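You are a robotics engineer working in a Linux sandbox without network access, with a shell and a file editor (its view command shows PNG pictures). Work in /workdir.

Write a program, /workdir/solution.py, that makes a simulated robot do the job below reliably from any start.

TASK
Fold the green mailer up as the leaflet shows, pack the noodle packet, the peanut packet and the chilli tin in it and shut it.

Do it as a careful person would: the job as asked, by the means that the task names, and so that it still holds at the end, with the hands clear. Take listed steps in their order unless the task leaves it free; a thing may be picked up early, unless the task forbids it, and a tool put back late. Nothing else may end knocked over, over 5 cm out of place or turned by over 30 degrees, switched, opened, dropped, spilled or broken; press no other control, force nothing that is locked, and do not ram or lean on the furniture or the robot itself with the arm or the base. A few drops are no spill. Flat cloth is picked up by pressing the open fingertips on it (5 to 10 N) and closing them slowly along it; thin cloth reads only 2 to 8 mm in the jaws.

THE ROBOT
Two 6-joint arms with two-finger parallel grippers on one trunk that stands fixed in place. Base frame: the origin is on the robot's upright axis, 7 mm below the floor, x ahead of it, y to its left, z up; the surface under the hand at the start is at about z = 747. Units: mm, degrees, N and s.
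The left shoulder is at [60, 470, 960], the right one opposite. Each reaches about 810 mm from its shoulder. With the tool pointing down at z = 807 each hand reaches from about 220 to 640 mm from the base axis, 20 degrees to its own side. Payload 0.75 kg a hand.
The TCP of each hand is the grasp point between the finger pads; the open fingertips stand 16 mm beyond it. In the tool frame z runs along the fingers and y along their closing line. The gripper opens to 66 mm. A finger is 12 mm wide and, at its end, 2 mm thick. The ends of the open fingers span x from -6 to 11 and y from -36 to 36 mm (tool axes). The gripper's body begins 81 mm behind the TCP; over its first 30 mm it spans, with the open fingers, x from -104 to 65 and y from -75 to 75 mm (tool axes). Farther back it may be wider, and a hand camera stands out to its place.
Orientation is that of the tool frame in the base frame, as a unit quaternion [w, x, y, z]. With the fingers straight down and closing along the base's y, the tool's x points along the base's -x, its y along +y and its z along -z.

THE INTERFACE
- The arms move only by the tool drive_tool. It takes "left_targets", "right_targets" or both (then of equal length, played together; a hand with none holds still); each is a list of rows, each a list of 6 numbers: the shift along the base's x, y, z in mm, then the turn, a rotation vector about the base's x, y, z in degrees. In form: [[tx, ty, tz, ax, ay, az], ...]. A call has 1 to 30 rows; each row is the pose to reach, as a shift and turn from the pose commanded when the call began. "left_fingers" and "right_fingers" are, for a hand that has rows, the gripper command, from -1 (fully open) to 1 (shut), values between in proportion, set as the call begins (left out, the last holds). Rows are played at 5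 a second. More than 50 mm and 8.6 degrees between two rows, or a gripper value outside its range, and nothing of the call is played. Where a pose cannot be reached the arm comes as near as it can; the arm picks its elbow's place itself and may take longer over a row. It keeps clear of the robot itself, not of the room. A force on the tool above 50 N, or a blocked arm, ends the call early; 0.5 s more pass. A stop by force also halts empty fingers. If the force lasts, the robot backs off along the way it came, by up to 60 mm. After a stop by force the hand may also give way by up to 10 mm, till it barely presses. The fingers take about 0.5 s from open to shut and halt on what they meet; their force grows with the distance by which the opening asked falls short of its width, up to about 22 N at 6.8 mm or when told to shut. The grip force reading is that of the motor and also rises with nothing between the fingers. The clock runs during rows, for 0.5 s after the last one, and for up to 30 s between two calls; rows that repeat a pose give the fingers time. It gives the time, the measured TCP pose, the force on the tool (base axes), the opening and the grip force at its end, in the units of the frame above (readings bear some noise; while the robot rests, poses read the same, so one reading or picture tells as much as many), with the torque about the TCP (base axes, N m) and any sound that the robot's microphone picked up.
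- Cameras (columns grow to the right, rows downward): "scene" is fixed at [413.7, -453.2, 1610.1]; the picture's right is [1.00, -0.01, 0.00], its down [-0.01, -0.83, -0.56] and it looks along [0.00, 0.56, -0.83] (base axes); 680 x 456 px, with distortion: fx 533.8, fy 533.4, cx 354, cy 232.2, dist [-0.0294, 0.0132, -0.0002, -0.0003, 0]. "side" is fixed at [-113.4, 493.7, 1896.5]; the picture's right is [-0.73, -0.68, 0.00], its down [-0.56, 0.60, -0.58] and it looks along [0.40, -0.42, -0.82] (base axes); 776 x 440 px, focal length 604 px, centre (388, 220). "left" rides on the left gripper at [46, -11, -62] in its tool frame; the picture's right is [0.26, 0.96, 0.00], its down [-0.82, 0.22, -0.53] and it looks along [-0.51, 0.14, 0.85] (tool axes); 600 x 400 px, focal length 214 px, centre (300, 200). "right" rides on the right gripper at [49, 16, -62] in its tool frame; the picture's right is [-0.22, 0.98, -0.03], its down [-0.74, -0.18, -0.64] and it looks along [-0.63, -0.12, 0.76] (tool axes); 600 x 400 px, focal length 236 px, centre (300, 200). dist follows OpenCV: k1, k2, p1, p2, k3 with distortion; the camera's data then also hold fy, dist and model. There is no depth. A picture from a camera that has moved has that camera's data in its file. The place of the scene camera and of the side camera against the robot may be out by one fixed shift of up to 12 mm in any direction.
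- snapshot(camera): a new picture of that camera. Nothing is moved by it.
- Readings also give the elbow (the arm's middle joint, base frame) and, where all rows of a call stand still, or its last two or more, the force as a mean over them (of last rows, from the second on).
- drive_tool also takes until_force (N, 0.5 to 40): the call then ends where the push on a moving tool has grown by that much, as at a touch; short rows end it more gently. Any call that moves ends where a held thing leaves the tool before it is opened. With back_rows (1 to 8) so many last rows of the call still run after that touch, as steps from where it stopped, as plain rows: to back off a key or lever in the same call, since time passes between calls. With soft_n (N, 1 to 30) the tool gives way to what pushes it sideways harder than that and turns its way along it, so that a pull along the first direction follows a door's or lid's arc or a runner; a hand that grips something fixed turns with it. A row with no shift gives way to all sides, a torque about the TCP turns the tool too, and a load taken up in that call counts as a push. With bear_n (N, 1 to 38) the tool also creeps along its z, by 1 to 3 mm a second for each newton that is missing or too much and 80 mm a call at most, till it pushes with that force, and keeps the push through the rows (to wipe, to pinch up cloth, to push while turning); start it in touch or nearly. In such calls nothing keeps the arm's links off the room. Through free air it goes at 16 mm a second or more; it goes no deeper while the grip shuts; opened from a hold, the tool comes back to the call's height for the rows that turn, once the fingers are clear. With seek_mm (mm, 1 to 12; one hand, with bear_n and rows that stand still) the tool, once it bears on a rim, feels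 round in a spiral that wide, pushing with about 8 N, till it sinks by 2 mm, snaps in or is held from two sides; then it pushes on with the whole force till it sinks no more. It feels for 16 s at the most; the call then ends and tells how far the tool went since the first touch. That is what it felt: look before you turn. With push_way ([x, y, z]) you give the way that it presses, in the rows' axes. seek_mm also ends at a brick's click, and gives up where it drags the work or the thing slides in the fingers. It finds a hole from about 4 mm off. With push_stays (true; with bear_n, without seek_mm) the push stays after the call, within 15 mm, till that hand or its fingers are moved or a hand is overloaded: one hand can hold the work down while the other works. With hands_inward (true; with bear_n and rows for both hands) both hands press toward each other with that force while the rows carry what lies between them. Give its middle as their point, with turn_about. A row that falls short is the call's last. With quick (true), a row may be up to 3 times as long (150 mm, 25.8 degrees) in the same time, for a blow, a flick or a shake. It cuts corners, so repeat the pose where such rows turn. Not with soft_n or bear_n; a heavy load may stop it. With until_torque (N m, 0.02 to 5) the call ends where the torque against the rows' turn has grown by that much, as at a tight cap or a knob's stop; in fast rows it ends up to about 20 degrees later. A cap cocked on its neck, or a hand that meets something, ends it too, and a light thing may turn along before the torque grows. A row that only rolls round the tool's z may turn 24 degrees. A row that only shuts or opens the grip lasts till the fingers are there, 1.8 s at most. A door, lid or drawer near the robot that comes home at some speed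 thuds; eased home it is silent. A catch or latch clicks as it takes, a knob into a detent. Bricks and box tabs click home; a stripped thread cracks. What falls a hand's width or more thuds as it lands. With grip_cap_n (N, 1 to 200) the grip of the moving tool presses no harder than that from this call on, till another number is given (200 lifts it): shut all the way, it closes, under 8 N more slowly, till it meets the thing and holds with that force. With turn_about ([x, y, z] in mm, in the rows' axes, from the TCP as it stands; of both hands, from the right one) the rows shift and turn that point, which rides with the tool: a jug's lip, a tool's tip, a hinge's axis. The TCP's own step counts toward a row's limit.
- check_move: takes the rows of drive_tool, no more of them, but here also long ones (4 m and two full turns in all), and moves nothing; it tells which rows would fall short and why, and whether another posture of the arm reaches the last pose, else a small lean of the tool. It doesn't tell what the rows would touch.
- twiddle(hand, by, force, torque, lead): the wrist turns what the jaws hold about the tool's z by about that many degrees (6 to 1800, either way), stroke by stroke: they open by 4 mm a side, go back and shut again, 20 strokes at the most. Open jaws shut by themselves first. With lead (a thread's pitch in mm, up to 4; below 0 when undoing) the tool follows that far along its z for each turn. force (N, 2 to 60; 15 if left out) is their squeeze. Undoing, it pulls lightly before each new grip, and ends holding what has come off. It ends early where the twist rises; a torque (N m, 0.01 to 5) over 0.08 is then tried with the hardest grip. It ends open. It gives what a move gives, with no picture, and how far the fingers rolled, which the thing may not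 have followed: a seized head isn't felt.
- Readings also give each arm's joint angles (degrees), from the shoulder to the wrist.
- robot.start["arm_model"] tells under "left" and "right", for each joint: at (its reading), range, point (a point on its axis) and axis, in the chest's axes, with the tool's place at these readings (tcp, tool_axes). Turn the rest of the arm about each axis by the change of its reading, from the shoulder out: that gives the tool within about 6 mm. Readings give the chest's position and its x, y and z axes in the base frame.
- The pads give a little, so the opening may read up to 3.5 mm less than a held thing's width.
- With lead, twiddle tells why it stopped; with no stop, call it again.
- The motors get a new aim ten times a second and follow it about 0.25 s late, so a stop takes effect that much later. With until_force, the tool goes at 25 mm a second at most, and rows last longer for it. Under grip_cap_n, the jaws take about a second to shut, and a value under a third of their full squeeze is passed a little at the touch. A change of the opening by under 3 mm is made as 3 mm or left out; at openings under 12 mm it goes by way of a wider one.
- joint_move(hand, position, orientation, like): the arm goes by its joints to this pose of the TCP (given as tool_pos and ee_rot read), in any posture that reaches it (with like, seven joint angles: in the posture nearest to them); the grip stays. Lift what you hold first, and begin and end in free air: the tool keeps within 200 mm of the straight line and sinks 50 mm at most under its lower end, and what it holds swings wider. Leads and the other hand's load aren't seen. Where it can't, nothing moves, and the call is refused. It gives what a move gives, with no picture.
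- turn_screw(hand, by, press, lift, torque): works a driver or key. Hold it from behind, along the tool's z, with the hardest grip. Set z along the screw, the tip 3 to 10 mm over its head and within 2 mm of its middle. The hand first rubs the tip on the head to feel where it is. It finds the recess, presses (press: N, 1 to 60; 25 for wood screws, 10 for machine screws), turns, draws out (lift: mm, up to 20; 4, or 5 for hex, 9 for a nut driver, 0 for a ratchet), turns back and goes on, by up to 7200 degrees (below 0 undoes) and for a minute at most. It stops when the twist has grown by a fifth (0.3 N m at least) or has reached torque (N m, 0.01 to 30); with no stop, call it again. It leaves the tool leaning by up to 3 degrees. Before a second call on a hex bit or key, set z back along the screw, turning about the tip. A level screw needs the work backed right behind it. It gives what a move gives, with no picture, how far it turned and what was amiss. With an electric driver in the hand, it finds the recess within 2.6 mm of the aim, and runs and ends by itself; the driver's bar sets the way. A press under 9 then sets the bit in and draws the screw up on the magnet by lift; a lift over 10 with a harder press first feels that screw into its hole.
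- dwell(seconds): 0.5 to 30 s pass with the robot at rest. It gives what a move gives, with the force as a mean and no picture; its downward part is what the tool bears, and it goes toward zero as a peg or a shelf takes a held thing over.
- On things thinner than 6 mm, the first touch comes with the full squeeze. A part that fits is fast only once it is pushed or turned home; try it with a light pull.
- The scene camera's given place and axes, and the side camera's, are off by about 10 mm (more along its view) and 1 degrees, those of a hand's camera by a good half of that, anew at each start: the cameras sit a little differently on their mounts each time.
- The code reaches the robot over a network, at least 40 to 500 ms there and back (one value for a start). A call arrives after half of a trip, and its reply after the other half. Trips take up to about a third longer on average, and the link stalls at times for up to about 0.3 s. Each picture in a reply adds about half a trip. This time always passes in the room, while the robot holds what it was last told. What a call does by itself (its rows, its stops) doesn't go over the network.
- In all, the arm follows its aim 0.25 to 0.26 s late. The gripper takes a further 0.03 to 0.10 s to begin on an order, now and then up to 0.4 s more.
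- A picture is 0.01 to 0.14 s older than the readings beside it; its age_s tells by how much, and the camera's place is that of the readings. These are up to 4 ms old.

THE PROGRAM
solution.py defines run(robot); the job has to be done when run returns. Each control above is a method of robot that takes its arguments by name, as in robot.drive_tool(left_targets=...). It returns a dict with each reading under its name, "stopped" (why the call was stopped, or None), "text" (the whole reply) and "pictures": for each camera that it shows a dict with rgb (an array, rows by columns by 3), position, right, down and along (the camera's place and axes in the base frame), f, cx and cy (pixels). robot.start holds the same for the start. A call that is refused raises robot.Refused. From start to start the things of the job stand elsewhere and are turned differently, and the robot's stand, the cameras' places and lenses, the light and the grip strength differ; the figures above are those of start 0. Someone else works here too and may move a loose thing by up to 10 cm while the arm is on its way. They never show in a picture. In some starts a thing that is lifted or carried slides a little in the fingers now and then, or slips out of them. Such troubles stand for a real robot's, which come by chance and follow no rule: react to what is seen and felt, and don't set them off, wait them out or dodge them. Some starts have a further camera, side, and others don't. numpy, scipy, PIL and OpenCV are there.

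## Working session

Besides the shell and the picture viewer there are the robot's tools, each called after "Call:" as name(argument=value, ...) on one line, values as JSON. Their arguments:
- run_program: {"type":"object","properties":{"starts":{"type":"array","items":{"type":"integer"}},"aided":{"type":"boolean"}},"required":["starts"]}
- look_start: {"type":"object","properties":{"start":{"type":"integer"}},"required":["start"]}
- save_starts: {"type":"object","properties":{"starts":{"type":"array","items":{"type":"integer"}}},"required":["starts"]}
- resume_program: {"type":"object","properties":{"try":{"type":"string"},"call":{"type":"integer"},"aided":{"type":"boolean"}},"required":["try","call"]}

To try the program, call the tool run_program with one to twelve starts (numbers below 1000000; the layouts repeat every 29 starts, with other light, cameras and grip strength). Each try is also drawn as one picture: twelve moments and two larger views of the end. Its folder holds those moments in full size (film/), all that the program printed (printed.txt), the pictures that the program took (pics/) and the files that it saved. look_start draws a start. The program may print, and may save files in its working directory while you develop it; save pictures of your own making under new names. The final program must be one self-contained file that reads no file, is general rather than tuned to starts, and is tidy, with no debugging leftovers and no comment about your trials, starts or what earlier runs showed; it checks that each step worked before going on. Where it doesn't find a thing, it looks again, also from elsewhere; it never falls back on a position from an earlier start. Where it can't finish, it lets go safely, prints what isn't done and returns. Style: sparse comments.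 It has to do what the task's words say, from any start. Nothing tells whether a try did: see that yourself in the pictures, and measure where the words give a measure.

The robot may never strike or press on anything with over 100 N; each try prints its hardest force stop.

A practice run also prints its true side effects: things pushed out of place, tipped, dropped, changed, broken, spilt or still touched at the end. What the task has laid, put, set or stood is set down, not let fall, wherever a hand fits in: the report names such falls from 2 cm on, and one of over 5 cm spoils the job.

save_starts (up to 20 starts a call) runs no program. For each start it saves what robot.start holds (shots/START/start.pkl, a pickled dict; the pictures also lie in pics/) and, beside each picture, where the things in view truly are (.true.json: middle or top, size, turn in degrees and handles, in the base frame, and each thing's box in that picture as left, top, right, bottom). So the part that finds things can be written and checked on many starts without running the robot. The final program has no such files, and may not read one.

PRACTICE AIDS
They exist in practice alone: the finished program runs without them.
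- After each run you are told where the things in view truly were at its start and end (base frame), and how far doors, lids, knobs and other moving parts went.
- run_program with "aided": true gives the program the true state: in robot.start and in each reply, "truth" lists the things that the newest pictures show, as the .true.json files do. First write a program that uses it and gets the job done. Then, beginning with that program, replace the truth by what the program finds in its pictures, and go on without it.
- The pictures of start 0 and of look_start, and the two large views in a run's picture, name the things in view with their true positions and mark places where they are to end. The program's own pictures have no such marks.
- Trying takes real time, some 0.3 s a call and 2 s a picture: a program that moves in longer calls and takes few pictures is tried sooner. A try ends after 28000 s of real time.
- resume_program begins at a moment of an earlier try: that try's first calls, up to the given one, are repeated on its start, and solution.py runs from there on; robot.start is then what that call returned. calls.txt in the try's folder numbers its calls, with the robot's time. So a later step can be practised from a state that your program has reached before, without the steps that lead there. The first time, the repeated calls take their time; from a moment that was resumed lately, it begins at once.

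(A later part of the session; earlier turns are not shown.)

```bash
cd /workdir && cat runs/153_start5/log.txt | cut -c1-130 | head -50
```

```text
#186 297s STEP 3 folding the ears in
#188 297s RES start 82.5 -10.8 -18.0
#189 300s   go1 r(-62,30,93) e(-1,0,-2) L(1,0,1) w32
#190 302s   r(-61,29,45) e(0,-1,0) L(0,1,-2) w32
#191 307s   r(1,26,25) e(2,-4,-4) L(0,-1,-5) w32 Rfe=-69 front=160 Lfe=-69
#192 310s   r(-55,30,99) e(-2,0,1) L(0,-1,0) w32 Rfe=-33 front=91 Lfe=-33
#194 310s RES 154 91.4 -33.3 -33.3
#197 331s RES +20s 91.4 -33.2 -33.2 M=381,-224,749,14,0
#199 335s   go2 r(-106,-111,78) e(-1,1,-1) L(0,0,-0) w32
#200 338s   r(-92,-111,8) e(-1,0,-1) L(-2,0,3) w0 Rfe=-12
#201 344s   r(-22,-78,19) e(0,-2,1) L(1,1,-2) w0 Rfe=117 front=86
#202 346s   r(-36,-167,28) e(0,-2,-0) L(0,1,-2) w0 Rfe=64
#204 346s RES ear118 85.8 64.2 -33.2
#210 356s   go6 r(-55,-149,45) e(-1,1,-0) L(0,0,2) w0
#211 358s   r(-54,-75,46) e(0,-1,1) L(0,0,1) w40 Rfe=122 front=80
#212 361s   r(-56,-75,46) e(0,-1,1) L(1,1,-4) w4 Rfe=172 front=89
#213 363s   r(-53,-151,46) e(-1,-1,-0) L(-1,1,1) w48 Rfe=92
#215 363s RES nip88x3 89.1 92.1 -33.2
#218 384s RES +20s 89.1 92.0 -33.2
#219 386s   r(-52,-75,47) e(1,-1,1) L(1,1,-2) w40 Rfe=123 front=84
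#220 389s   r(-52,-75,46) e(0,-1,1) L(2,1,-5) w4 Rfe=172 front=94
#221 391s   r(-51,-149,45) e(1,1,-0) L(-3,0,2) w48 Rfe=97
#223 391s RES nip93x3 93.7 97.2 -33.2
#224 393s   r(-51,-74,45) e(1,0,0) L(-1,0,1) w40 Rfe=125 front=84
#226 404s   r(-53,-75,46) e(-1,-1,1) L(2,1,-3) w4 Rfe=172 front=93
#227 406s   r(-53,-150,46) e(0,0,0) L(0,0,-0) w48 Rfe=103
#229 406s RES nip93x40 93.2 103.2 -33.2
#232 437s RES +30s 93.2 103.2 -33.2
#235 468s RES +30s 93.2 103.2 -33.2
PRINT marks 0:0 1:49 2:147 3:186 4:235 sim 468 real 275
```

```bash
cd /workdir && wc -l src/* && cat src/4_moves.py
```

```text
  344 src/1_arms.py
  143 src/2_model.py
  319 src/3_sight.py
  365 src/4_moves.py
  263 src/5_cell.py
  518 src/6_job.py
 1952 total
# ---------------------------------------------------------------- hand movements, in the mailer's frame

# Poses, the jaws' opening and force limit, the longest step, the opening below which the card has slipped off,
# and how far the hand may end from its aim.
Move = namedtuple("Move", "poses width cap step least slack", defaults=(None, None, 30, 0, 25))


def crease_moment(angle, rest=0):
    """What a wall resists with; near flat, its ears bear on the side panels too."""
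    return 5.07 * np.clip(angle - rest, 0, 0.38 * angle + 9) + 19 * max(0, angle - 140)


def press_down(u, v, R, width):
    return [Move([touch((u, v, 5.5 + up), R) for up in (25, 12, 3, 3, 0)], width)]


def press_rim():
    return [Move([touch((28, 88.5 + up, 69 + up), ori(-90, 72, 0)) for up in (40, 15, 4, 0, 0)], 0)]


def pinch_wall(side):
    s = SIGN[side]
    R = rot(V, -44) @ ori(-90 * s, 0, 90 * s)
    return [Move([touch((-35, 100 * s, 105), R), touch((-35, 90 * s, 85), R), touch((2, 90 * s, 45), R)], 30),
            Move([touch((2, 90 * s, 45), R)] * 4, 0)]


def pinch_lid(side, angle):
    def jaws(v):
        R = rot(V, 90 - angle)
        return touch(HALF_U * U + R @ [0, SIGN[side] * v, 105], R @ ori(-90 * SIGN[side], 72, 0))
    return [Move([jaws(165), jaws(165), jaws(70)], 44), Move([jaws(70)] * 5, 0, 12, least=0.8)]


def pinch_wing(angle):
    def jaws(d, angle=angle + 3):
        return touch((187, -82 - d * cos(angle), d * sin(angle)), ori(90, 58, -90))
    return [Move([jaws(85), jaws(85), jaws(45), jaws(26, 32)], 22, step=12), Move([jaws(26, 32)] * 5, 0, least=0.8)]


def release(side, grip):
    out = grip.p - 62 * grip.R[:, 2]
    return Move([touch(p, grip.R) for p in (grip.p, grip.p, out + 8 * Z, out + 25 * Z + 30 * SIGN[side] * V)], 28)


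def free_edge(name, u, v, roll):
    """Poses with the outer fingertip against the cut edge of a panel, by the panel's angle."""
    _, pivot, way, _ = PANELS[name]

    def edge(angle, inward=0, down=0, out=2, up=0, tilt=7):
        point = pivot + rot(np.cross(way, Z), angle) @ ((u, v, 0) - pivot) + out * way + up * Z
        return touch(point, ori(atan2(-way[1], -way[0]), tilt, roll), 33 * np.sign(roll), -inward * way - down * Z)
    return edge


def prise(edge, force, lift):
    """Sets a fingertip on the table, closes it softly against the edge and lifts that by friction."""
    return [
        Move([edge(0, out=4, up=up) for up in (40, 15, 8, 2.5)] + [edge(0, 0, down, 4) for down in (1, 3)], 66),
        Move([edge(0, 3, down) for down in (3, 2, 1, 1, 3, 6, 13, 22, 22, 22, 22, 22, 13, 5, 3, 2, 1)]
             + [edge(angle, 3) for angle in (0, 1, 2, 3, 3)], 22, 2),
        Move([edge(3, out=4)] * 3 + [edge(0, 0, down, 4) for down in (0, 1, 3)], 66),
        Move([edge(0, 3, down) for down in (3, 2, 1, 1, 3, 6, 6)], 22, 2, least=30),
        Move([edge(0, force + 1, down) for down in (4, 3, 2, 1)]
             + [edge(angle, force + 1) for angle in (0, 1, 2, 4)] + lift, 22, force, least=26)]


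def fork(angle, r, v, rest=None, force=(0, 0, 0), up=0):
    """The lower finger lies under the lid or the back wall, r from the wall's crease."""
    wall = rot(-V, angle)
    point = HALF_U * U + wall @ [r, v, up - np.interp(angle, (0, 8, 85, 150), (0.3, 8, 4, 7))]
    R = ori(*(np.interp(angle, (10, 85, 115, 135, 155), k)
              for k in ((82, 95, 97, 98, 99), (60, 68, 68, 62, 48), (-90, -15, 12, 17, 20))))
    if rest is not None:
        force = wall[:, 2] * crease_moment(angle, rest) / r
    return touch(point, R, -33, force)


def prise_wing():
    edge = free_edge("right wing", 187, -136.1, -90)
    lift = [edge(a, 3, up=min(0.6 * a, 12)) for a in (*range(6, 34, 3), 33, 33, 33)]
    return prise(edge, 2, lift) + [Move([edge(28, up=6), edge(20, out=12, up=10), edge(20, out=12, up=50)], 66)]


def fork_lid(now, top):
    """Swings lid and back wall up; while they lie flat, the way under them leads through the prised-up wing."""
    def on_arc(angle, rest):
        return fork(angle, *(np.interp(angle, (0, 90, 135), k) for k in ((90, 80, 57), (-76, -68, -54))), rest)

    if now < 8:
        entry = [Move([fork(0, 100, -175, up=25), fork(0, 100, -150, up=10)], 66, step=12),
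                 Move([fork(0, 97, -120, up=7), fork(0, 90, -76, up=5)], step=5)]
    else:
        entry = [Move([fork(now - 4, 86, -170, up=max(0, 20 - now)), fork(now - 4, 86, -73, up=max(0, 15 - now))], 66, step=20)]
    rest = 0.6 * (top - 16)
    return entry + [
        Move([on_arc(a, now) for a in [*np.arange(now + 6, top - 14, 6.5), *np.repeat((top - 12, top - 5, top), (3, 3, 14))]]),
        Move([on_arc(a, rest) for a in np.linspace(top - 8, rest - 5, 9)] + [fork(rest - 5, 82, -170)])]


def raise_front(now, top=155):
    edge = free_edge("front", -119.4, 30, 90)

    def rim(angle):
        R = ori(0, np.interp(angle, (36, 60, 78), (17.4, 19, 16)), 90)
        depth = np.interp(angle, (36, 50, 60, 70), (0, 1, 6, 13))
        return touch(rot(V, angle) @ [-WALL, 30, -1.6] - HALF_U * U + depth * R[:, 2], R, 31, 5 * U)

    def face(angle, share=1.0, up=0, r=45):
        wall, R = rot(V, angle), ori(0, np.interp(angle, (75, 140), (16, 24)), 90)
        return touch(wall @ [-r, 30, -2] - HALF_U * U + up * Z, R, 17, wall[:, 2] * share * crease_moment(angle) / r)

    lift = [edge(a, 5, tilt=7 + 0.4 * max(0, a - 10)) for a in (6, 8, 10, 12, 15, 18, 21, 24, 28, 32, 36)]
    if now < 20:
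        now, entry = 66, prise(edge, 4, lift) + [Move([rim(a) for a in np.linspace(40, 64, 6)], slack=7.5)]
    else:
        entry = [Move([face(now - 16, 0, up, np.interp(now, (20, 70), (72, 45))) for up in (50, 50, 0)], 34)]
    return entry + [
        Move([face(a) for a in [*np.arange(now + 8, top - 3, 6.5)] + [top] * 16], 34),
        Move([face(a, a / 80 - 1) for a in np.linspace(top - 6, 80, 9)] + [face(76, 0), face(76, 0, 50)])]


def fold_ear(side, end, wall, now, top=140):
    """Sweeps an ear inward; `end` is 1 at the back wall and -1 at the front wall."""
    s = SIGN[side]

    def ear(angle):
        inward, lean = 38 * sin(angle) - 5 * cos(angle), min(wall, 77) + np.interp(angle, (20, 110), (0, 6))
        azimuth, roll = (np.interp(angle, (30, 100), k) for k in (((92, 68), (-8, 0)) if end > 0 else ((94, 90), (8, 12))))
        return touch((end * (HALF_U + 14 * cos(lean) - inward * sin(lean)), s * (90 + 38 * cos(angle) + 5 * sin(angle)),
                      max(9, 14 * sin(lean) + inward * cos(lean))), ori(-s * azimuth, 47, s * roll))

    def beside(pose):
        return touch((pose.p[0], 165 * s, pose.p[2] + 10), pose.R)

    now = min(now, -12 if end > 0 else -24)
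    first = ear(now - 15)
    behind = touch(first.p + 14 * end * U, first.R)
    near = beside(behind) if end > 0 else touch(behind.p + 70 * Z, first.R)
    return [Move([near, behind, first], 0, step=22),
            Move([ear(a) for a in [*np.arange(now, top, 10)] + [top] * 12]),
            Move([ear(a) for a in range(top - 15, 40, -15)] + [beside(ear(45))])]


def nip_ear(side, end, wall, _, up=88, rows=3):
    """Pinches an ear flat against its wall, so that it comes to rest square, and sets that wall upright."""
    def jaws(v, inward, angle=np.clip(wall, 72, 88)):
        R = rot(V, (90 - angle) * end)
        return touch(end * HALF_U * U + R @ [-end * inward, SIGN[side] * v, 45], R @ ori(-90 * SIGN[side], 72, 0))
    return [Move([jaws(150, 6), jaws(74, 6)], 40, step=15),
            Move([jaws(74, k) for k in (5, 4, 3, 2, 2, 2, 2, 2)] + [jaws(74, 2, up)] * rows, 0, 14, least=2.5),
            Move([jaws(74, 5, 86), jaws(74, 9, 84), jaws(150, 9, 84)], 48)]


def pinch_ear(back):
    """Pinches the end of the right back ear and pulls it down, which draws its wall almost upright."""
    def jaws(z):
        return touch((9, -90, z), side_hand("right", -2, 28))

    high = jaws(5 + np.clip((88 - back) / 1.1, 0, 10))
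    return [Move([jaws(85), jaws(25), high], 36), Move([high] * 6 + [jaws(5)] * 2, 0, least=0.8)]


def side_hand(side, tilt, lean):
    return rot(V, -lean) @ ori(-90 * SIGN[side], tilt, 90 * SIGN[side])


def tip_up(side, grip):
    """Poses in which a hand that pinches its side of the mailer tips the other side off the table."""
    edge = SIGN[side] * HALF_V * V
    return [touch(edge + R @ (grip.p - edge), R @ grip.R, 0, -14 * Z) for R in rot(-SIGN[side] * U, np.linspace(0, 21, 7))]


def inner_wall(outer, bend, r, out):
    """(v, z) of a point outside the inner wall, which is bent by `bend` against the outer one."""
    return sum(length * np.array([cos(a), sin(a)]) for length, a in (
        (HALF_V, 0), (WALL, outer), (6.9, outer + bend / 2), (r, outer + bend), (out, outer + bend - 90)))


def roll_over(side, bends, lean, r=42, down=0):
    """One finger backs the outer wall while the other leads the inner wall round."""
    poses = []
    for bend in bends + bends[-1:] * 2:
        v, z = inner_wall(90, bend, r, 1.6)
        width, tilt = min(66, np.hypot(94.9 - v, z + r - WALL)), min(52, atan2(z + r - WALL, 94.9 - v))
        poses.append(touch((0, SIGN[side] * v, z), side_hand(side, tilt, lean), -SIGN[side] * width / 2, -down * Z))
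    return Move(poses, width, step=12)


def behind_side(side, width, *stages):
    return Move([touch(np.r_[0, inner_wall(outer, bend, r, 2.5) * [SIGN[side], 1]], side_hand(side, tilt, 15),
                       -SIGN[side] * width / 2) for outer, bend, r, tilt in stages], width, step=15)


def under_side(side):
    return [behind_side(side, 0, (35, 0, 125, 35), (14, 0, 90, 48)), behind_side(side, 0, (18, 0, 48, 50))]


def raise_side(side):
    return [behind_side(side, 30, (28, 8, 42, 50), (55, 14, 42, 52)),
            behind_side(side, 66, (65, 16, 42, 52), (80, 20, 42, 52), (90, 25, 42, 52)), roll_over(side, [45, 65, 80], 15)]


def raise_bent_side(side):
    last = roll_over(side, [65, 80], 15)
    p, R, _ = last.poses[0]
    return [Move([touch(p + (0, SIGN[side] * v, z), R) for v, z in ((85, 30), (85, 30), (60, 0))], 66, step=15), last]


def astride(side, down=0, tilt=-2, z=27):
    return touch((-3, 90.5 * SIGN[side], z), side_hand(side, tilt, 24), 0, -down * Z)


def finish_roll(side):
    return [roll_over(side, [100], 20), roll_over(side, [115], 26),
            *[roll_over(side, [bend], 27, 41, 2) for bend in (135, 150, 163)]]


def squeeze_side(side):
    """Pinches the rolled wall and draws it up a little, so that its foot rides over the floor."""
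    return [Move([astride(side, z=20)] * 2, 23), Move([astride(side, z=z) for z in (20, 20, 20, 23, 26, 29, 29, 29)], 0)]


def seat_tabs(side):
    """Presses the pinched wall down, tilted so that the inner fingertip bears."""
    return [Move([astride(side, down, -7) for down in downs])
            for downs in (np.repeat((4, 8, 12, 16), 3), [20] * 6, [25] * 6, [30] * 6)]


def press_top(side):
    over = astride(side, z=86)
    return [Move([astride(side)] * 3 + [over], 26), Move([over] * 3, 0),
            Move([astride(side, z=70)] + [astride(side, down, z=66) for down in (0, 4, 8, 12, 16, 16, 16, 8, 0)] + [over], step=8),
            Move([over] * 3, 26)]


def regrip(side):
    return [Move([astride(side)] * 3, 26, step=15), Move([astride(side)] * 4, 0)]


def poised(grasp):
    """Where a hand waits before a grasp, with the thing in its camera's sight."""
    return grasp.p + turned(grasp.R, [22, 0, -80])


def pick_up(grasp, width):
    first, near, above = (touch(p, grasp.R) for p in (poised(grasp), grasp.p + 22 * Z, grasp.p + 75 * Z))
    return [Move([first, near], width + 14), Move([grasp], step=6),
            Move([grasp] * 8, 0, 5, least=width - 14), Move([above], step=15, least=width - 14)]


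def set_down(place, width=44):
    above = touch(np.r_[place.p[:2] - 25 * place.R[:2, 2], 118], place.R)
    return [Move([above], least=20), Move([above, place], step=10, least=20), Move([place] * 3, width + 10), Move([above], step=20)]


def flatten_wing():
    """Bends the prised-up wing back, out of the way of the side wall."""
    def jaws(angle, d=25):
        return touch((HALF_U + 6 - d * sin(angle), -82 - d * cos(angle), 129), ori(90 - angle, 75, 0))
    return [Move([jaws(5, 95), jaws(5, 95), jaws(5)], 60, step=20), Move([jaws(5)] * 4, 0, least=0.8),
            Move([jaws(a) for a in (-20, -32, -32, -32, -8)]), Move([jaws(-8), jaws(-8), jaws(-8, 95)], 44)]


def nip_wing(side, lid):
    """Sweeps a wing inward, which draws the lid forward a little, and pinches it flat against the lid."""
    s = SIGN[side]

    def jaws(v, inward, z=129, azimuth=0, force=(0, 0, 0)):
        return touch((HALF_U + 2.2 - inward, s * v, z), ori(-s * (90 + azimuth), 75, 0), 0, force)

    def wing(angle, share=1):
        inward = 39 * sin(angle) - 5 * cos(angle) + np.interp(angle, (0, 30, 60, 100), (0, 15, 13, 2)) + 50 * sin(lid)
        force = share * crease_moment(max(angle, 0)) / 70 * np.array([-cos(angle), -s * sin(angle), 0])
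        return jaws(82 + 39 * cos(angle) + 5 * sin(angle), inward, 114, np.interp(angle, (0, 50), (12, 0)), force)

    return [Move([jaws(165, -25, 122, 12)] * 2 + [wing(a) for a in (-25, *range(-10, 121, 10), 125, 125, 125)], 0, step=15),
            Move([wing(100, 0.3), wing(70, 0), jaws(130, 34), jaws(130, 10)], step=15),
            Move([jaws(130, 10)] * 2 + [jaws(55, 10)], 40, step=12),
            Move([jaws(55, k) for k in (8, 6, 4, 2, 2, 2, 2, 2, 2, 2)], 0),
            Move([jaws(55, 6), jaws(55, 12), jaws(140, 12)], 44)]


def on_tuck(lid, tuck, point):
    """A point given from the tuck's crease (outward, left, toward its end), and the tuck's axes."""
    R = rot(-V, lid + tuck)
    return [HALF_U, 0, WALL] + rot(-V, lid) @ Z * LID + R @ point, R


def fold_tuck(lid, now, top=116):
    """Pinches the tuck from the side, sets the lid upright by it and bends it forward."""
    def jaws(angle, v=-52, d=40, lid=None):
        point, R = on_tuck(min(4, angle / 10) - 1 if lid is None else lid, angle, [0, v, d])
        return touch(point, R @ ori(90, 72, -180))

    rest, upright = 0.61 * (top - 15), [*np.arange(lid, -8 - 0.55 * lid, -6), -10] if lid > 8 else []
    return [Move([jaws(now, -130, 45, lid), jaws(now, lid=lid)], 40),
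            Move([jaws(now, lid=k) for k in (lid, lid, lid, lid, *upright)], 0, least=0.8),
            Move([jaws(a) for a in [*np.arange(now, top, 7)] + [top] * 4 + [*np.arange(top - 7, rest, -7)]]),
            Move([jaws(rest), jaws(rest), jaws(rest, -150, 60)], 30)]


def shut_lid(lid, tuck):
    """The front finger holds the tuck bent in while the rear one swings the lid down."""
    def front(lid, angle, gap=0, width=58):
        return touch(on_tuck(lid, angle, [1.6 + gap, 0, 40])[0], rot(V, 16) @ ori(90, 18, 0), width / 2)

    def rear(lid, tilt=None, down=0):
        R = rot(-V, lid - 28 if tilt is None else tilt) @ ori(90, np.interp(lid, (12, 50), (18, 0)), 0)
        return touch([HALF_U, 0, WALL] + rot(-V, lid) @ [1.6, 0, 75], R, -21, -down * Z)

    return [Move([front(lid, tuck, 35), front(lid, tuck, 15)], 58, slack=9),
            Move([front(*k) for k in ((lid, tuck), (5 + lid / 2, 76), (10, 92), (12, 105), (12, 114))], step=10, slack=13),
            Move([front(12, 115, width=42)] * 3, 42),
            Move([rear(a) for a in (20, 30, 40, 50, 58, 68)], step=10),
            Move([rear(70, 25), rear(76, 10), rear(84, 0)], step=8),
            *press_lid()[1:]]


def press_lid():
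    def above(up, down=0):
        return touch((-18, 0, WALL + CARD / 2 + up), ori(90, 0, 0), -21, -down * Z)
    return [Move([above(110), above(10)], 42, step=10), Move([above(0, down) for down in (0, 4, 8, 12, 12, 12)], step=6)]


class Hold(namedtuple("Hold", "side moves force")):
    """The hand that holds the mailer, the moves that take it there, and how hard it presses down."""

    def task(self, mailer):
        return self.side, self.moves(mailer)


HOLD_FLAT = Hold("left", lambda m: press_down(np.clip(PLATFORM_X + 98 - m["x"], -19, 41), 66, ori(-79, 38, 0), 60), 27)
HOLD_BASE = Hold("left", lambda m: press_down(-19, 66, ori(-79, 38, 0), 60), 27)
HOLD_ASIDE = Hold("left", lambda m: press_down(-20, 146, ori(-86, 40, 0), 62), 27)
HOLD_OUTER = Hold("left", lambda m: press_down(18, 114, ori(-86, 40, 0), 40), 27)
HOLD_EAR = Hold("right", lambda m: pinch_ear(m["back"]), 22)
HOLD_LEFT = Hold("left", lambda m: pinch_wall("left"), 17)
HOLD_RIGHT = Hold("right", lambda m: pinch_wall("right"), 17)
HOLD_RIM = Hold("left", lambda m: press_rim(), 12)

# The tin and the peanuts go side by side on the floor, and the noodles across both.
GOODS = [TIN, PEANUTS, NOODLES]
BERTHS = {TIN.name: touch((5, -38, 15), rot(U, -14) @ ori(0, 24, 180)), PEANUTS.name: touch((6, 27, 12), ori(0, 24, 180)),
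          NOODLES.name: touch((4, -4, 33), rot(V, -16) @ ori(-90, 16, 0))}


class Fold(namedtuple("Fold", "name side moves hold expected enough")):
    """A crease, the hand and moves that fold it, the other hand's hold, and the angles it should and must keep."""

    def tasks(self, mailer):
        return [(self.side, self.moves(mailer)), self.hold.task(mailer)]


WALLS = [Fold("right wing", "right", lambda m: prise_wing(), HOLD_FLAT, 24, 15),
         Fold("back", "right", lambda m: fork_lid(m["back"], 90), HOLD_BASE, 44, 34),
         Fold("back", "right", lambda m: fork_lid(m["back"], 155), HOLD_ASIDE, 80, 70),
         Fold("front", "right", lambda m: raise_front(m["front"]), HOLD_OUTER, 83, 72)]
EARS = [Fold(f"{side} {wall} ear", side, lambda m, f=moves, s=side, w=wall, e=end: f(s, e, m[w], m[f"{s} {w} ear"]), hold, *angles)
        for side, hold in (("right", HOLD_OUTER), ("left", HOLD_EAR))
        for moves, *angles in ((fold_ear, 72, 45), (nip_ear, 90, 78)) for wall, end in (("back", 1), ("front", -1))]
FLAT_WING = Fold("right wing", "right", lambda m: flatten_wing(), HOLD_LEFT, -8, 6)
FLAPS = [Fold("left wing", "left", lambda m: nip_wing("left", m["lid"]), HOLD_RIGHT, 90, 65),
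         Fold("tuck", "right", lambda m: fold_tuck(m["lid"], m["tuck"]), HOLD_LEFT, 59, 40),
         Fold("right wing", "right", lambda m: nip_wing("right", m["lid"]), HOLD_LEFT, 90, 65)]
```

```bash
cd /workdir && sed -n 1,400p src/6_job.py
```

```text
# ---------------------------------------------------------------- the job

ROOM = 14


def apart(a, b):
    return norm((a - b) * [1, 1, 0, 2.5])


def placed(points, places):
    return points @ rot(Z, -places[..., 3]) + places[..., None, :3]


def sketches(tasks):
    """For each hand and its moves: the hand, a few poses and the jaws' opening."""
    return [(side, key_poses(moves), 54 if moves[0].width is None else moves[0].width) for side, moves in tasks]


class Job(Cell):
    """One hand always holds the mailer while the other folds."""

    holder = None
    force = 0
    push = np.zeros(6)
    keep_clear = []

    def act(self, side, move):
        """Plays one move, while a hand that presses the blank down leans against its push."""
        arm, other = self.arms[side], self.arms[OTHER[side]]
        poses, hold = [arm.aim()], other.aim()
        for pose in move.poses:
            pose = self.mailer.to_base(pose)
            poses += between(poses[-1], pose, min(move.step, 12 / max(0.1, unit(poses[-1].p - pose.p)[2])), 7)
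        paths = {side: arm.follow(poses[1:])}
        if self.holder == other.side and other.width > 25:
            shares = [(-0.5 * pose.push[:3] * [1, 1, 0], pose.p - hold.p) for pose in poses[1:]]
            paths[other.side] = [(other.q_aim, self.push + np.r_[f, np.cross(lever, f) * Z]) for f, lever in shares]
        self.play(paths, {} if move.width is None else {side: move.width}, move.cap)
        if arm.width < move.least:
            raise Stuck("the fingers lost their hold")
        if norm(arm.pose().p - poses[-1].p) > move.slack:
            raise Stuck(f"the {side} hand was held off its way")

    def give_way(self, side, points, sizes=0):
        """Parks an idle arm that is near the points."""
        middles, radii = self.arms[side].balls(self.arms[side].q)
        if self.holder != side and (np.min(norm(points[..., None, :] - middles) - radii, -1) - sizes).min() < 12:
            self.park(side)

    def approach(self, side, moves, later=()):
        """Goes to where the moves begin, with the wrist in the posture that suits them and what comes later."""
        arm = self.arms[side]
        (_, room), (q, ahead) = (arm.ease(*self.mailer.to_base(key_poses(k))[:2]) for k in (moves, [*moves, *later]))
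        q = q[np.argmax(np.minimum(room, 12) + np.minimum(ahead, 22) / 2 - norm(q[:, 0] - arm.q) / 100)]
        self.give_way(OTHER[side], *arm.balls(q))
        self.travel(side, q[0])

    def perform(self, side, moves, later=()):
        self.approach(side, moves, later)
        if not self.holder or not self.arms[self.holder].push.any():
            self.renew_hold()
            self.look()
        self.play_all(side, moves)

    def renew_hold(self):
        if self.holder:
            self.bear(self.holder, self.force)
            self.push = self.arms[self.holder].push

    def grip(self, side):
        """Where a hand is on the mailer, turned as it was told to."""
        return self.mailer.from_base(Pose(self.arms[side].pose().p, self.arms[side].aim().R))

    def shift(self, side, ways, width=None, down=0):
        """Moves a hand from where it is, without turning it."""
        p, R, _ = self.grip(side)
        self.act(side, Move([touch(p + way, R, 0, -k * Z) for way, k in zip(ways, np.resize(down, len(ways)))], width))

    def bear(self, side, force):
        """Presses a hand down in stages and short of the force stop, which counts the joints' friction in."""
        arm, now = self.arms[side], -self.arms[side].push[2]
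        goal = min(force * 0.8 ** arm.overloads, now + 15, max(10, now + 39 - arm.felt))
        self.shift(side, np.zeros((4, 3)), down=np.linspace(now, goal, 5)[1:])
        if now + 15 == goal < force:
            self.bear(side, force)

    def let_go(self, side):
        self.bear(side, 0)
        self.arms[side].overloads = 0
        if self.arms[side].pinches():
            self.act(side, release(side, self.grip(side)))
        else:
            self.shift(side, [16 * (Z - self.grip(side).R[:, 2])])
        if self.holder == side:
            self.holder = None

    def hold(self, side, moves, force):
        """Takes hold of the mailer, and only then frees the other hand."""
        def miss():
            return norm((self.grip(side).p - moves[-1].poses[-1].p) * [1, 1, 2])

        if moves and (self.holder != side or miss() > 10):
            if self.holder == side:
                self.let_go(side)
            self.perform(side, moves, [Move(tip_up(side, moves[-1].poses[-1]))] * (moves[-1].width == 0))
        elif self.holder == side and self.force == force:
            return
        self.bear(side, force)
        if self.holder == OTHER[side]:
            self.let_go(self.holder)
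        self.holder, self.force, self.push = side, force, self.arms[side].push
        self.look()
        if moves and miss() > 14:
            raise Stuck(f"the {side} hand has no good hold")

    def strain(self, places, side, keys, width):
        """By place of the mailer, how much a hand lacks of room to its limits, to things and to the table's edge."""
        arm = self.arms[side]
        q, room = arm.ease(placed(keys.p, places), rot(Z, places[..., 3:]) @ keys.R)
        middles, radii = arm.balls(q[0], width)
        distances = [block.distance(middles) for block in self.blocks.values()]
        distances.append(PLATFORM.distance(arm.balls(q[0] - arm.offset, width)[0]))  # as the robot itself reckons
        gaps = [room.max(0)] + [(distance - radii).min((-1, -2)) for distance in distances]
        over = np.where(middles[..., 2] < self.mailer["z"] + 10, self.overhang(middles), 0).max((-1, -2))
        return np.sum(np.clip([*(ROOM - np.array(gaps)), over], 0, None) ** 4, 0)

    def card_gap(self, places):
        edges = placed(self.mailer.local().cloud()[-len(EDGE_POINT) // 2::2], places)
        blocks = [*self.blocks.values(), self.blocks["board"]._replace(half=self.blocks["board"].half + 25 * Z)]
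        gaps = [block.distance(edges) for block in blocks] + [norm(edges[..., :2] - p) - 65 for p in self.keep_clear]
        return np.min(gaps, (0, -1))

    def hardship(self, places, tasks):
        over = self.overhang(placed(PANELS["base"].outline, places)).max(-1)
        own = np.sum(np.clip([over, 2 * (9 - self.card_gap(places))], 0, None) ** 4, 0)
        return np.sqrt(own + sum(self.strain(places, *task) for task in tasks)) / 10

    def least_hardship(self, tasks):
        return self.hardship(self.best_place(tasks), tasks)

    def best_place(self, tasks, later=()):
        """The place for the mailer that leaves the hands most room."""
        now = self.mailer.state[:4]

        def cost(places):
            total = self.hardship(places, tasks) + apart(places, now) / 150
            if self.pinched():
                p, R, _ = self.grip(self.holder)
                way, keys = np.linspace(now, places, 5)[1:], Pose(np.array([p, p - 45 * R[:, 2]]), np.array([R, R]))
                total += np.sqrt(self.strain(way, self.holder, keys, 9)).max(0) / 25
                total += 3 * (min(5, self.card_gap(now)) - self.card_gap(np.linspace(now, places, 8)[1:-1]).min(0)).clip(0)
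            return total + sum(np.minimum(self.strain(places, *task) ** 0.25, 30) for task in later) / 6

        return breed(cost, now, [80, 80, 0, 30], self.rng)

    def pushes(self):
        """Ways of a fingertip against the free edges that lie on the table, and where they take the mailer."""
        local = self.mailer.local()
        (R, t), card = local.frames(), local.cloud()
        points, tree = turned(R[EDGE_PANEL], EDGE_POINT) + t[EDGE_PANEL], cKDTree(card * [1, 1, 0.3])
        free = (points[:, 2] < 1) & (tree.query(points + 16 * EDGE_OUT)[0] > 14)
        for along in (-16, 16):
            free &= tree.query(points + along * EDGE_ALONG - 3 * EDGE_OUT)[0] < 6.5
        points, inward = points[free][::2], -EDGE_OUT[free][::2]
        middle = card.mean(0) * [1, 1, 0]
        spin = np.cross(points - middle, inward) / np.mean(norm(card[card[:, 2] < 1] - middle) ** 2)
        pace = 4 / norm(inward + np.cross(spin, points - middle))[:, None]
        places = [np.tile(self.mailer.state[:4], (len(points), 1))]
        for _ in range(30):
            shift = turned(rot(Z, places[-1][:, 3]), inward - np.cross(spin, middle))
            places.append(places[-1] + np.c_[shift, np.degrees(spin[:, 2])] * pace)
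        return points, inward, np.stack(places, 1)

    def nudge(self, place):
        """Pushes the mailer toward a place with the shut fingertips; False if no push brings it nearer."""
        points, inward, places = self.pushes()
        gaps = self.card_gap(places)
        cost = apart(places, place) + 3 * np.maximum.accumulate((np.minimum(gaps[:, :1], 6) - gaps).clip(0), 1)
        gauges = {side: self.gauge(side) for side in SIGN}
        for i, k in zip(*np.unravel_index(np.argsort(cost, None), cost.shape)):
            if cost[i, k] > cost[i, 0] * 0.95 - 1:
                return False
            stage, gap, up = np.array([(0, 15, 70), (0, 15, 0), *[(n, 4, 0) for n in (*range(0, k, 4), k, k)],
                                       (k, 15, 3), (k, 15, 70)]).T
            turns = rot(Z, places[i, stage, 3])
            way = turned(turns, points[i] - np.outer(gap, inward[i]) + np.outer(up, Z)) + places[i, stage, :3]
            for side in sorted(SIGN, key=lambda s: -SIGN[s] * (points[i, 1] - 60)):
                outward = atan2(*(way[0] - self.arms[side].chain.shoulder)[1::-1]) - self.mailer["yaw"]
                R = np.array([turns @ ori(outward, *angles) for angles in product((0, -20, 20, 36, -36), (0, 90, -90))])
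                q, room = self.arms[side].ease(way, R)
                for wrist, n in np.argwhere(room > 6):
                    if any(map(self.arms[side].digs, q[wrist, n, 1:], unit(np.diff(way[1:-3], axis=0)))):
                        continue
                    gap = gauges[side](q[wrist, n], 0)[1]
                    if gap[..., 3:].min() > 4 and gap[:3, :, 2].min() > 10 and self.overhang(way).max() < 0:
                        if gap[..., 1].min() < 100 or self.arms[OTHER[side]].pose().p[2] < place[2] + 150:
                            self.park(OTHER[side])
                        self.travel(side, q[wrist, n, 0])
                        forces = (1.5 * turns @ inward[i] - 3.5 * Z) * (up == 0)[:, None]
                        poses = [self.mailer.from_base(touch(*pose, 0, f)) for *pose, f in zip(way, R[n], forces)]
                        self.act(side, Move(poses[:1] * 3 + poses, 0, step=18))
                        self.mailer.state[:4] = places[i, k]
                        return True

    def carry(self, place, sides):
        """Slides the mailer to a place by the wall that a hand pinches; the other hand may ride along."""
        now = self.mailer.state[:4]
        way = np.array([now, *np.linspace(now, place, int(apart(place, now) / 14) + 2) + [0, 0, 4, 0], place])
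        grips = {side: touch(*self.grip(side)[:2], 0, -Z) for side in sides}
        paths = {side: self.arms[side].follow([Mailer(k).to_base(grip) for k in way]) for side, grip in grips.items()}
        if len(sides) == 1:
            self.give_way(OTHER[self.holder], placed(self.mailer.local().cloud(), way))
            self.give_way(OTHER[self.holder], *self.arms[self.holder].balls(np.array(paths[self.holder])[:, 0]))
        self.play(paths)
        self.mailer.state[:4] = place
        self.renew_hold()

    def pinched(self):
        return self.holder and self.arms[self.holder].pinches()

    def handles(self):
        """The hands and moves by which the mailer can be pinched as it is now."""
        mailer = self.mailer
        if mailer["back"] < 8 and mailer["right wing"] > 14:
            yield "right", pinch_wing(mailer["right wing"])
        for side in ("right", "left"):
            if mailer["back"] > 34 and mailer["lid"] < 20:
                yield side, pinch_wall(side) if mailer[side + " top"] > 70 else pinch_lid(side, mailer["back"])

    def make_room(self, *tasks, later=(), both=False):
        """Moves the mailer to where the hands can do the tasks, and if possible the later ones too."""
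        tasks, later, now = sketches(tasks), sketches(later), self.mailer.state[:4]
        if self.hardship(now, tasks) < 4:
            return
        for side, moves in self.handles():
            if not self.pinched() and self.strain(now, side, key_poses(moves), 44) < 12 ** 4:
                if self.hardship(now, tasks) < self.least_hardship(tasks) + 3:
                    return
                self.hold(side, moves, 1)
        place = self.best_place(tasks, later)
        for count in range(12):
            if self.hardship(now, tasks) < self.hardship(place, tasks) + 3 + count or apart(now, place) < 5 + count:
                return
            if self.pinched():
                self.carry(place, SIGN if both else [self.holder])
            else:
                if self.holder:
                    self.let_go(self.holder)
                if not self.nudge(place):
                    return
            self.look()

    def back_off(self, side):
        """Frees a hand after a mishap, and renews the other's hold."""
        with suppress(Stuck):
            self.shift(side, [-45 * self.grip(side).R[:, 2] + 10 * Z], 66)
        if self.holder == side:
            self.holder = None
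        with suppress(Stuck):
            self.renew_hold()

    def clear_hands(self):
        for side in sorted(SIGN, key=lambda s: s == self.holder):
            with suppress(Stuck):
                if self.arms[side].pose().p[2] < self.mailer["z"] + 150:
                    self.let_go(side)
            with suppress(Stuck):
                self.park(side)

    def review(self, side, *creases):
        """Looks at the creases with one hand drawn back or, if that is not enough, with both out of the way."""
        try:
            self.step_back(side)
            self.look(*creases)
        except Stuck:
            self.clear_hands()
            self.step_back(OTHER[side])
            self.look(*creases)

    def crease(self, fold, later=()):
        """Repeats a fold till its crease stays folded."""
        name, side, moves, hold, expected, enough = fold
        for _ in range(6):
            most = max(self.mailer[name], expected) + 8
            try:
                if self.holder != hold.side and hold.moves(self.mailer)[-1].width == 0:
                    self.make_room(hold.task(self.mailer))
                    self.hold(*hold.task(self.mailer), hold.force)
                self.make_room(*fold.tasks(self.mailer), later=later)
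                self.hold(*hold.task(self.mailer), hold.force)
                self.perform(side, moves(self.mailer))
                self.mailer[name] = expected
                self.mailer["lid"] *= name != "tuck"
            except Stuck as mishap:
                print(f"folding the {name}: {mishap}")
                self.back_off(side)
            self.review(side, name)
            self.mailer[name] = min(self.mailer[name], most)
            if (self.mailer[name] - enough) * (expected - enough) >= 0:
                return
        raise Stuck(f"the {name} does not stay folded")

    def creases(self, folds, ahead=()):
        for i, fold in enumerate(folds):
            mailer, later = Mailer(self.mailer.state), []
            for before, coming in zip([*folds, *ahead][i:i + 3], [*folds, *ahead][i + 1:]):
                mailer[before.name] = before.expected
                later += coming.tasks(mailer)
            self.crease(fold, later)

    def play_all(self, side, moves):
        for move in moves:
            self.act(side, move)

    def scoop(self, side, later):
        """Gets a finger under a flat side while the holding hand tips the mailer."""
        beside, under = under_side(side)
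        self.perform(side, [beside], later)
        tipped = tip_up(self.holder, self.grip(self.holder))
        self.act(self.holder, Move(tipped))
        try:
            self.act(side, under)
        finally:
            self.act(self.holder, Move(tipped[::-1]))
            self.renew_hold()
        self.mailer[side + " outer"] = 28
        self.look(side + " outer")
        if self.mailer[side + " outer"] < 12:
            raise Stuck("the side does not lie on the finger")

    def roll_side(self, side):
        """Rolls a side wall over the ears and pinches it shut."""
        mailer, other = self.mailer, OTHER[side]
        bent = mailer[side + " top"] + mailer[side + " inner"] > 50
        lift = raise_bent_side(side) if bent else under_side(side) + raise_side(side)
        finish = finish_roll(side) + seat_tabs(side)
        if self.holder == other and side == "left" and (self.grip(other).p[0] < 5.5 or abs(mailer["back"] - 86) > 4):
            self.let_go(other)
            self.look()
        if side == "left" or self.holder != other:
            hold = HOLD_EAR if side == "left" else HOLD_LEFT
            self.hold(*hold.task(mailer), hold.force)
        tipping = (other, [Move(tip_up(other, self.grip(other)), 9)])
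        ahead = finish
        if self.least_hardship(sketches([(side, lift + finish), tipping])) > 10:
            # The mailer can come nearer to this arm only once the side is off the table.
            ahead = [Move([Pose(pose.p + 90 * SIGN[side] * V, pose.R) for pose in move.poses]) for move in finish]
        self.make_room((side, lift + ahead), tipping)
        if bent:
            self.perform(side, lift, ahead)
        else:
            self.scoop(side, lift + ahead)
            self.play_all(side, raise_side(side))
        mailer.fold(side, {"outer": 90, "top": 67, "inner": 12, "back ear": 90, "front ear": 90})
        self.make_room((side, finish), (other, [Move([self.grip(other)], 9)]), both=True)
        self.play_all(side, finish_roll(side))
        for _ in range(3):
            if self.arms[side].width > 12:
                self.play_all(side, squeeze_side(side))
        if self.arms[side].width > 12:
            raise Stuck("the wall does not close")
        mailer.fold(side, {"top": 81, "inner": 99})
        mailer["back"] = mailer["front"] = 86 if side == "left" else 89

    def seat(self, side):
        for move in seat_tabs(side):
            if self.clicks < 2:
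                self.act(side, move)
        self.bear(side, 0)
        self.shift(side, [0 * Z] * 2, 26)
        self.look()
        if self.clicks < 2:
            self.play_all(side, press_top(side))
        if self.clicks < 2:
            raise Stuck("the tabs did not click")
        self.play_all(side, regrip(side))

    def lock(self, side):
        self.clicks = 0
        for _ in range(4):
            try:
                if side == FLAT_WING.side and FLAT_WING.enough < self.mailer[FLAT_WING.name] < 40:
                    self.crease(FLAT_WING)
                self.roll_side(side)
                self.seat(side)
                self.hold(side, None, 12)
            except Stuck as mishap:
                print(f"locking the {side} side: {mishap}")
                self.back_off(side)
            if self.clicks >= 2:
                return
            self.mailer.fold(side, {part: 0.61 * max(0, self.mailer[f"{side} {part}"] - 15) for part in ("outer", "top", "inner")})
            self.clear_hands()
            self.review(side, side + " outer", side + " top", side + " inner", side + " wing")
        raise Stuck(f"the {side} side does not lock")

    def best_grasp(self, good, block):
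        """The grasp with room for arm and fingers that leans most nearly as the hand will in the mailer."""
        arm, gauge, berth = self.arms["left"], self.gauge("left"), BERTHS[good.name]
        ease, last = np.array([9, 20, 7, 9, 2.5]), arm.postures(*self.mailer.to_base(berth)[:2])
```

```bash
cd /workdir && sed -n 400,900p src/6_job.py
```

```text
        ease, last = np.array([9, 20, 7, 9, 2.5]), arm.postures(*self.mailer.to_base(berth)[:2])

        def grasp(turn, lean, tilt, along, across):
            frame = block.R @ rot(Z, turn)
            offset = np.stack([along, across, np.abs(tilt) / 6 - 2], -1)
            return Pose(block.middle + turned(frame, offset), frame @ rot(X, tilt) @ ori(0, lean, 0))

        def cost(x):
            p, R, _ = pose = grasp(*x.T)
            q, room = arm.ease(np.stack([p, p + 75 * Z, poised(pose)], 1), np.stack([R] * 3, 1))
            lack = np.c_[10 - room.max(0), 6 - gauge(q[0], 2 * block.half[1] + 14)[1][..., 1:].min((1, 2))]
            off = np.c_[((x[:, 0] + 90) % 180 - 90) * (good is not TIN), x[:, 1:] - level[1:]]
            swing = norm(q[room.argmax(0), range(len(x)), :1] - last).min(1)
            return norm(lack.clip(0) / 2.5) ** 2 + norm(off / ease) ** 2 + swing / 150

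        level = np.array([0, -np.degrees(np.arcsin(berth.R[2, 0])), 0, 0, 0])
        spread = np.r_[60, ease[1:]] if good is TIN else ease
        found = np.array([breed(cost, level + [turn, 0, 0, 0, 0], spread, self.rng) for turn in (0, 180)])
        return grasp(*found[cost(found).argmin()])

    def fetch(self, good):
        """Takes a good, after a last look from just above it, and sets it down in the mailer."""
        arm, planned = self.arms["left"], self.blocks.pop(good.name)
        grasp, width = self.best_grasp(good, planned), 2 * planned.half[1]
        self.approach("left", pick_up(self.mailer.from_base(grasp), width))
        self.spot(self.view("left"), good, planned.middle, norm(planned.half) + 16, 0.42)
        seen = self.blocks.pop(good.name, None)
        if not seen or norm(seen.middle - planned.middle) > 14 or abs(seen.R[:, 0] @ planned.R[:, 1]) > sin(9):
            raise Stuck("it is no longer where it was")
        grasp = Pose(grasp.p + seen.middle - planned.middle, grasp.R)
        self.play_all("left", pick_up(self.mailer.from_base(grasp), width))
        held, arm.carried = arm.width, np.array([(TIP[0] + k * (planned.half[0] - 20), 0, TIP[2], 26) for k in (-1, 1)])
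        try:
            self.perform("left", set_down(BERTHS[good.name], held))
        except Stuck:
            if abs(arm.width - held) < 4:
                put_back = set_down(self.mailer.from_base(grasp), held)
                self.approach("left", put_back)
                self.play_all("left", put_back)
            raise
        finally:
            arm.carried = arm.carried[:0]

    def stow(self, goods):
        """Gets the first of the goods into the mailer, also after it was moved or has slipped."""
        good = goods[0]
        for attempt in range(6):
            self.shift("left", [0 * Z], 66)
            self.seek([good], goods)
            self.look()
            if attempt and self.mailer.holds(self.blocks[good.name].middle):
                return self.blocks.pop(good.name)
            try:
                return self.fetch(good)
            except Stuck as mishap:
                print(f"packing the {good.name}: {mishap}")
                self.shift("left", [0 * Z, 0 * Z, 60 * Z], max(self.arms["left"].width + 10, 30))
        raise Stuck(f"the {good.name} does not get into the mailer")

    def pack(self):
        self.keep_clear = [self.blocks[good.name].middle[:2] for good in GOODS]
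        with suppress(Stuck):
            self.make_room(*[("left", set_down(berth)) for berth in BERTHS.values()], HOLD_RIGHT.task(self.mailer))
        self.keep_clear = []
        self.let_go("right")
        self.park("right")
        for k in range(len(GOODS)):
            self.stow(GOODS[k:])

    def tucked_in(self):
        return self.mailer.local().holds(on_tuck(self.mailer["lid"], self.mailer["tuck"], [-6, 0, 45])[0])

    def shut(self):
        """Shuts the lid till it is felt to be level with the rim and seen to stay down."""
        mailer = self.mailer
        for _ in range(4):
            level = False
            for _ in range(2):
                if not self.tucked_in() and (mailer["lid"] > 13 or mailer["tuck"] < 45):
                    self.crease(FLAPS[1]._replace(hold=HOLD_RIM if mailer["lid"] > 20 else HOLD_LEFT))
            try:
                self.make_room(("right", shut_lid(0, 59)), HOLD_RIM.task(mailer))
                self.hold(*HOLD_RIM.task(mailer), HOLD_RIM.force)
                self.perform("right", press_lid() if self.tucked_in() else shut_lid(mailer["lid"], mailer["tuck"]))
                level = abs(self.grip("right").p[2] - WALL) < 7
                mailer["lid"] = mailer["tuck"] = 90
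                self.let_go("left")
                self.shift("right", [10 * Z, 100 * Z])
            except Stuck as mishap:
                print(f"shutting the lid: {mishap}")
                self.back_off("right")
            self.review("right", "lid", "tuck")
            if level and mailer["lid"] > 76 and self.tucked_in():
                return
        raise Stuck("the lid does not stay shut")

    def steps(self):
        return [("finding the things", self.calibrate),
                ("raising the back wall", lambda: self.creases(WALLS[:3], WALLS[3:] + EARS)),
                ("raising the front wall", lambda: self.creases(WALLS[3:], EARS)),
                ("folding the ears in", lambda: self.creases(EARS)),
                ("locking the left side", lambda: self.lock("left")),
                ("locking the right side", lambda: self.lock("right")),
                ("packing the goods", self.pack),
                ("folding the lid's flaps", lambda: self.creases(FLAPS)),
                ("shutting the lid", self.shut)]


def run(robot):
    job = Job(robot)
    steps = job.steps()
    try:
        while steps:
            steps[0][1]()
            steps.pop(0)
    except Stuck as reason:
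        print(f"Stopped: {reason}. Not done: {', '.join(name for name, _ in steps)}.")
    if job.mailer:
        job.clear_hands()
```

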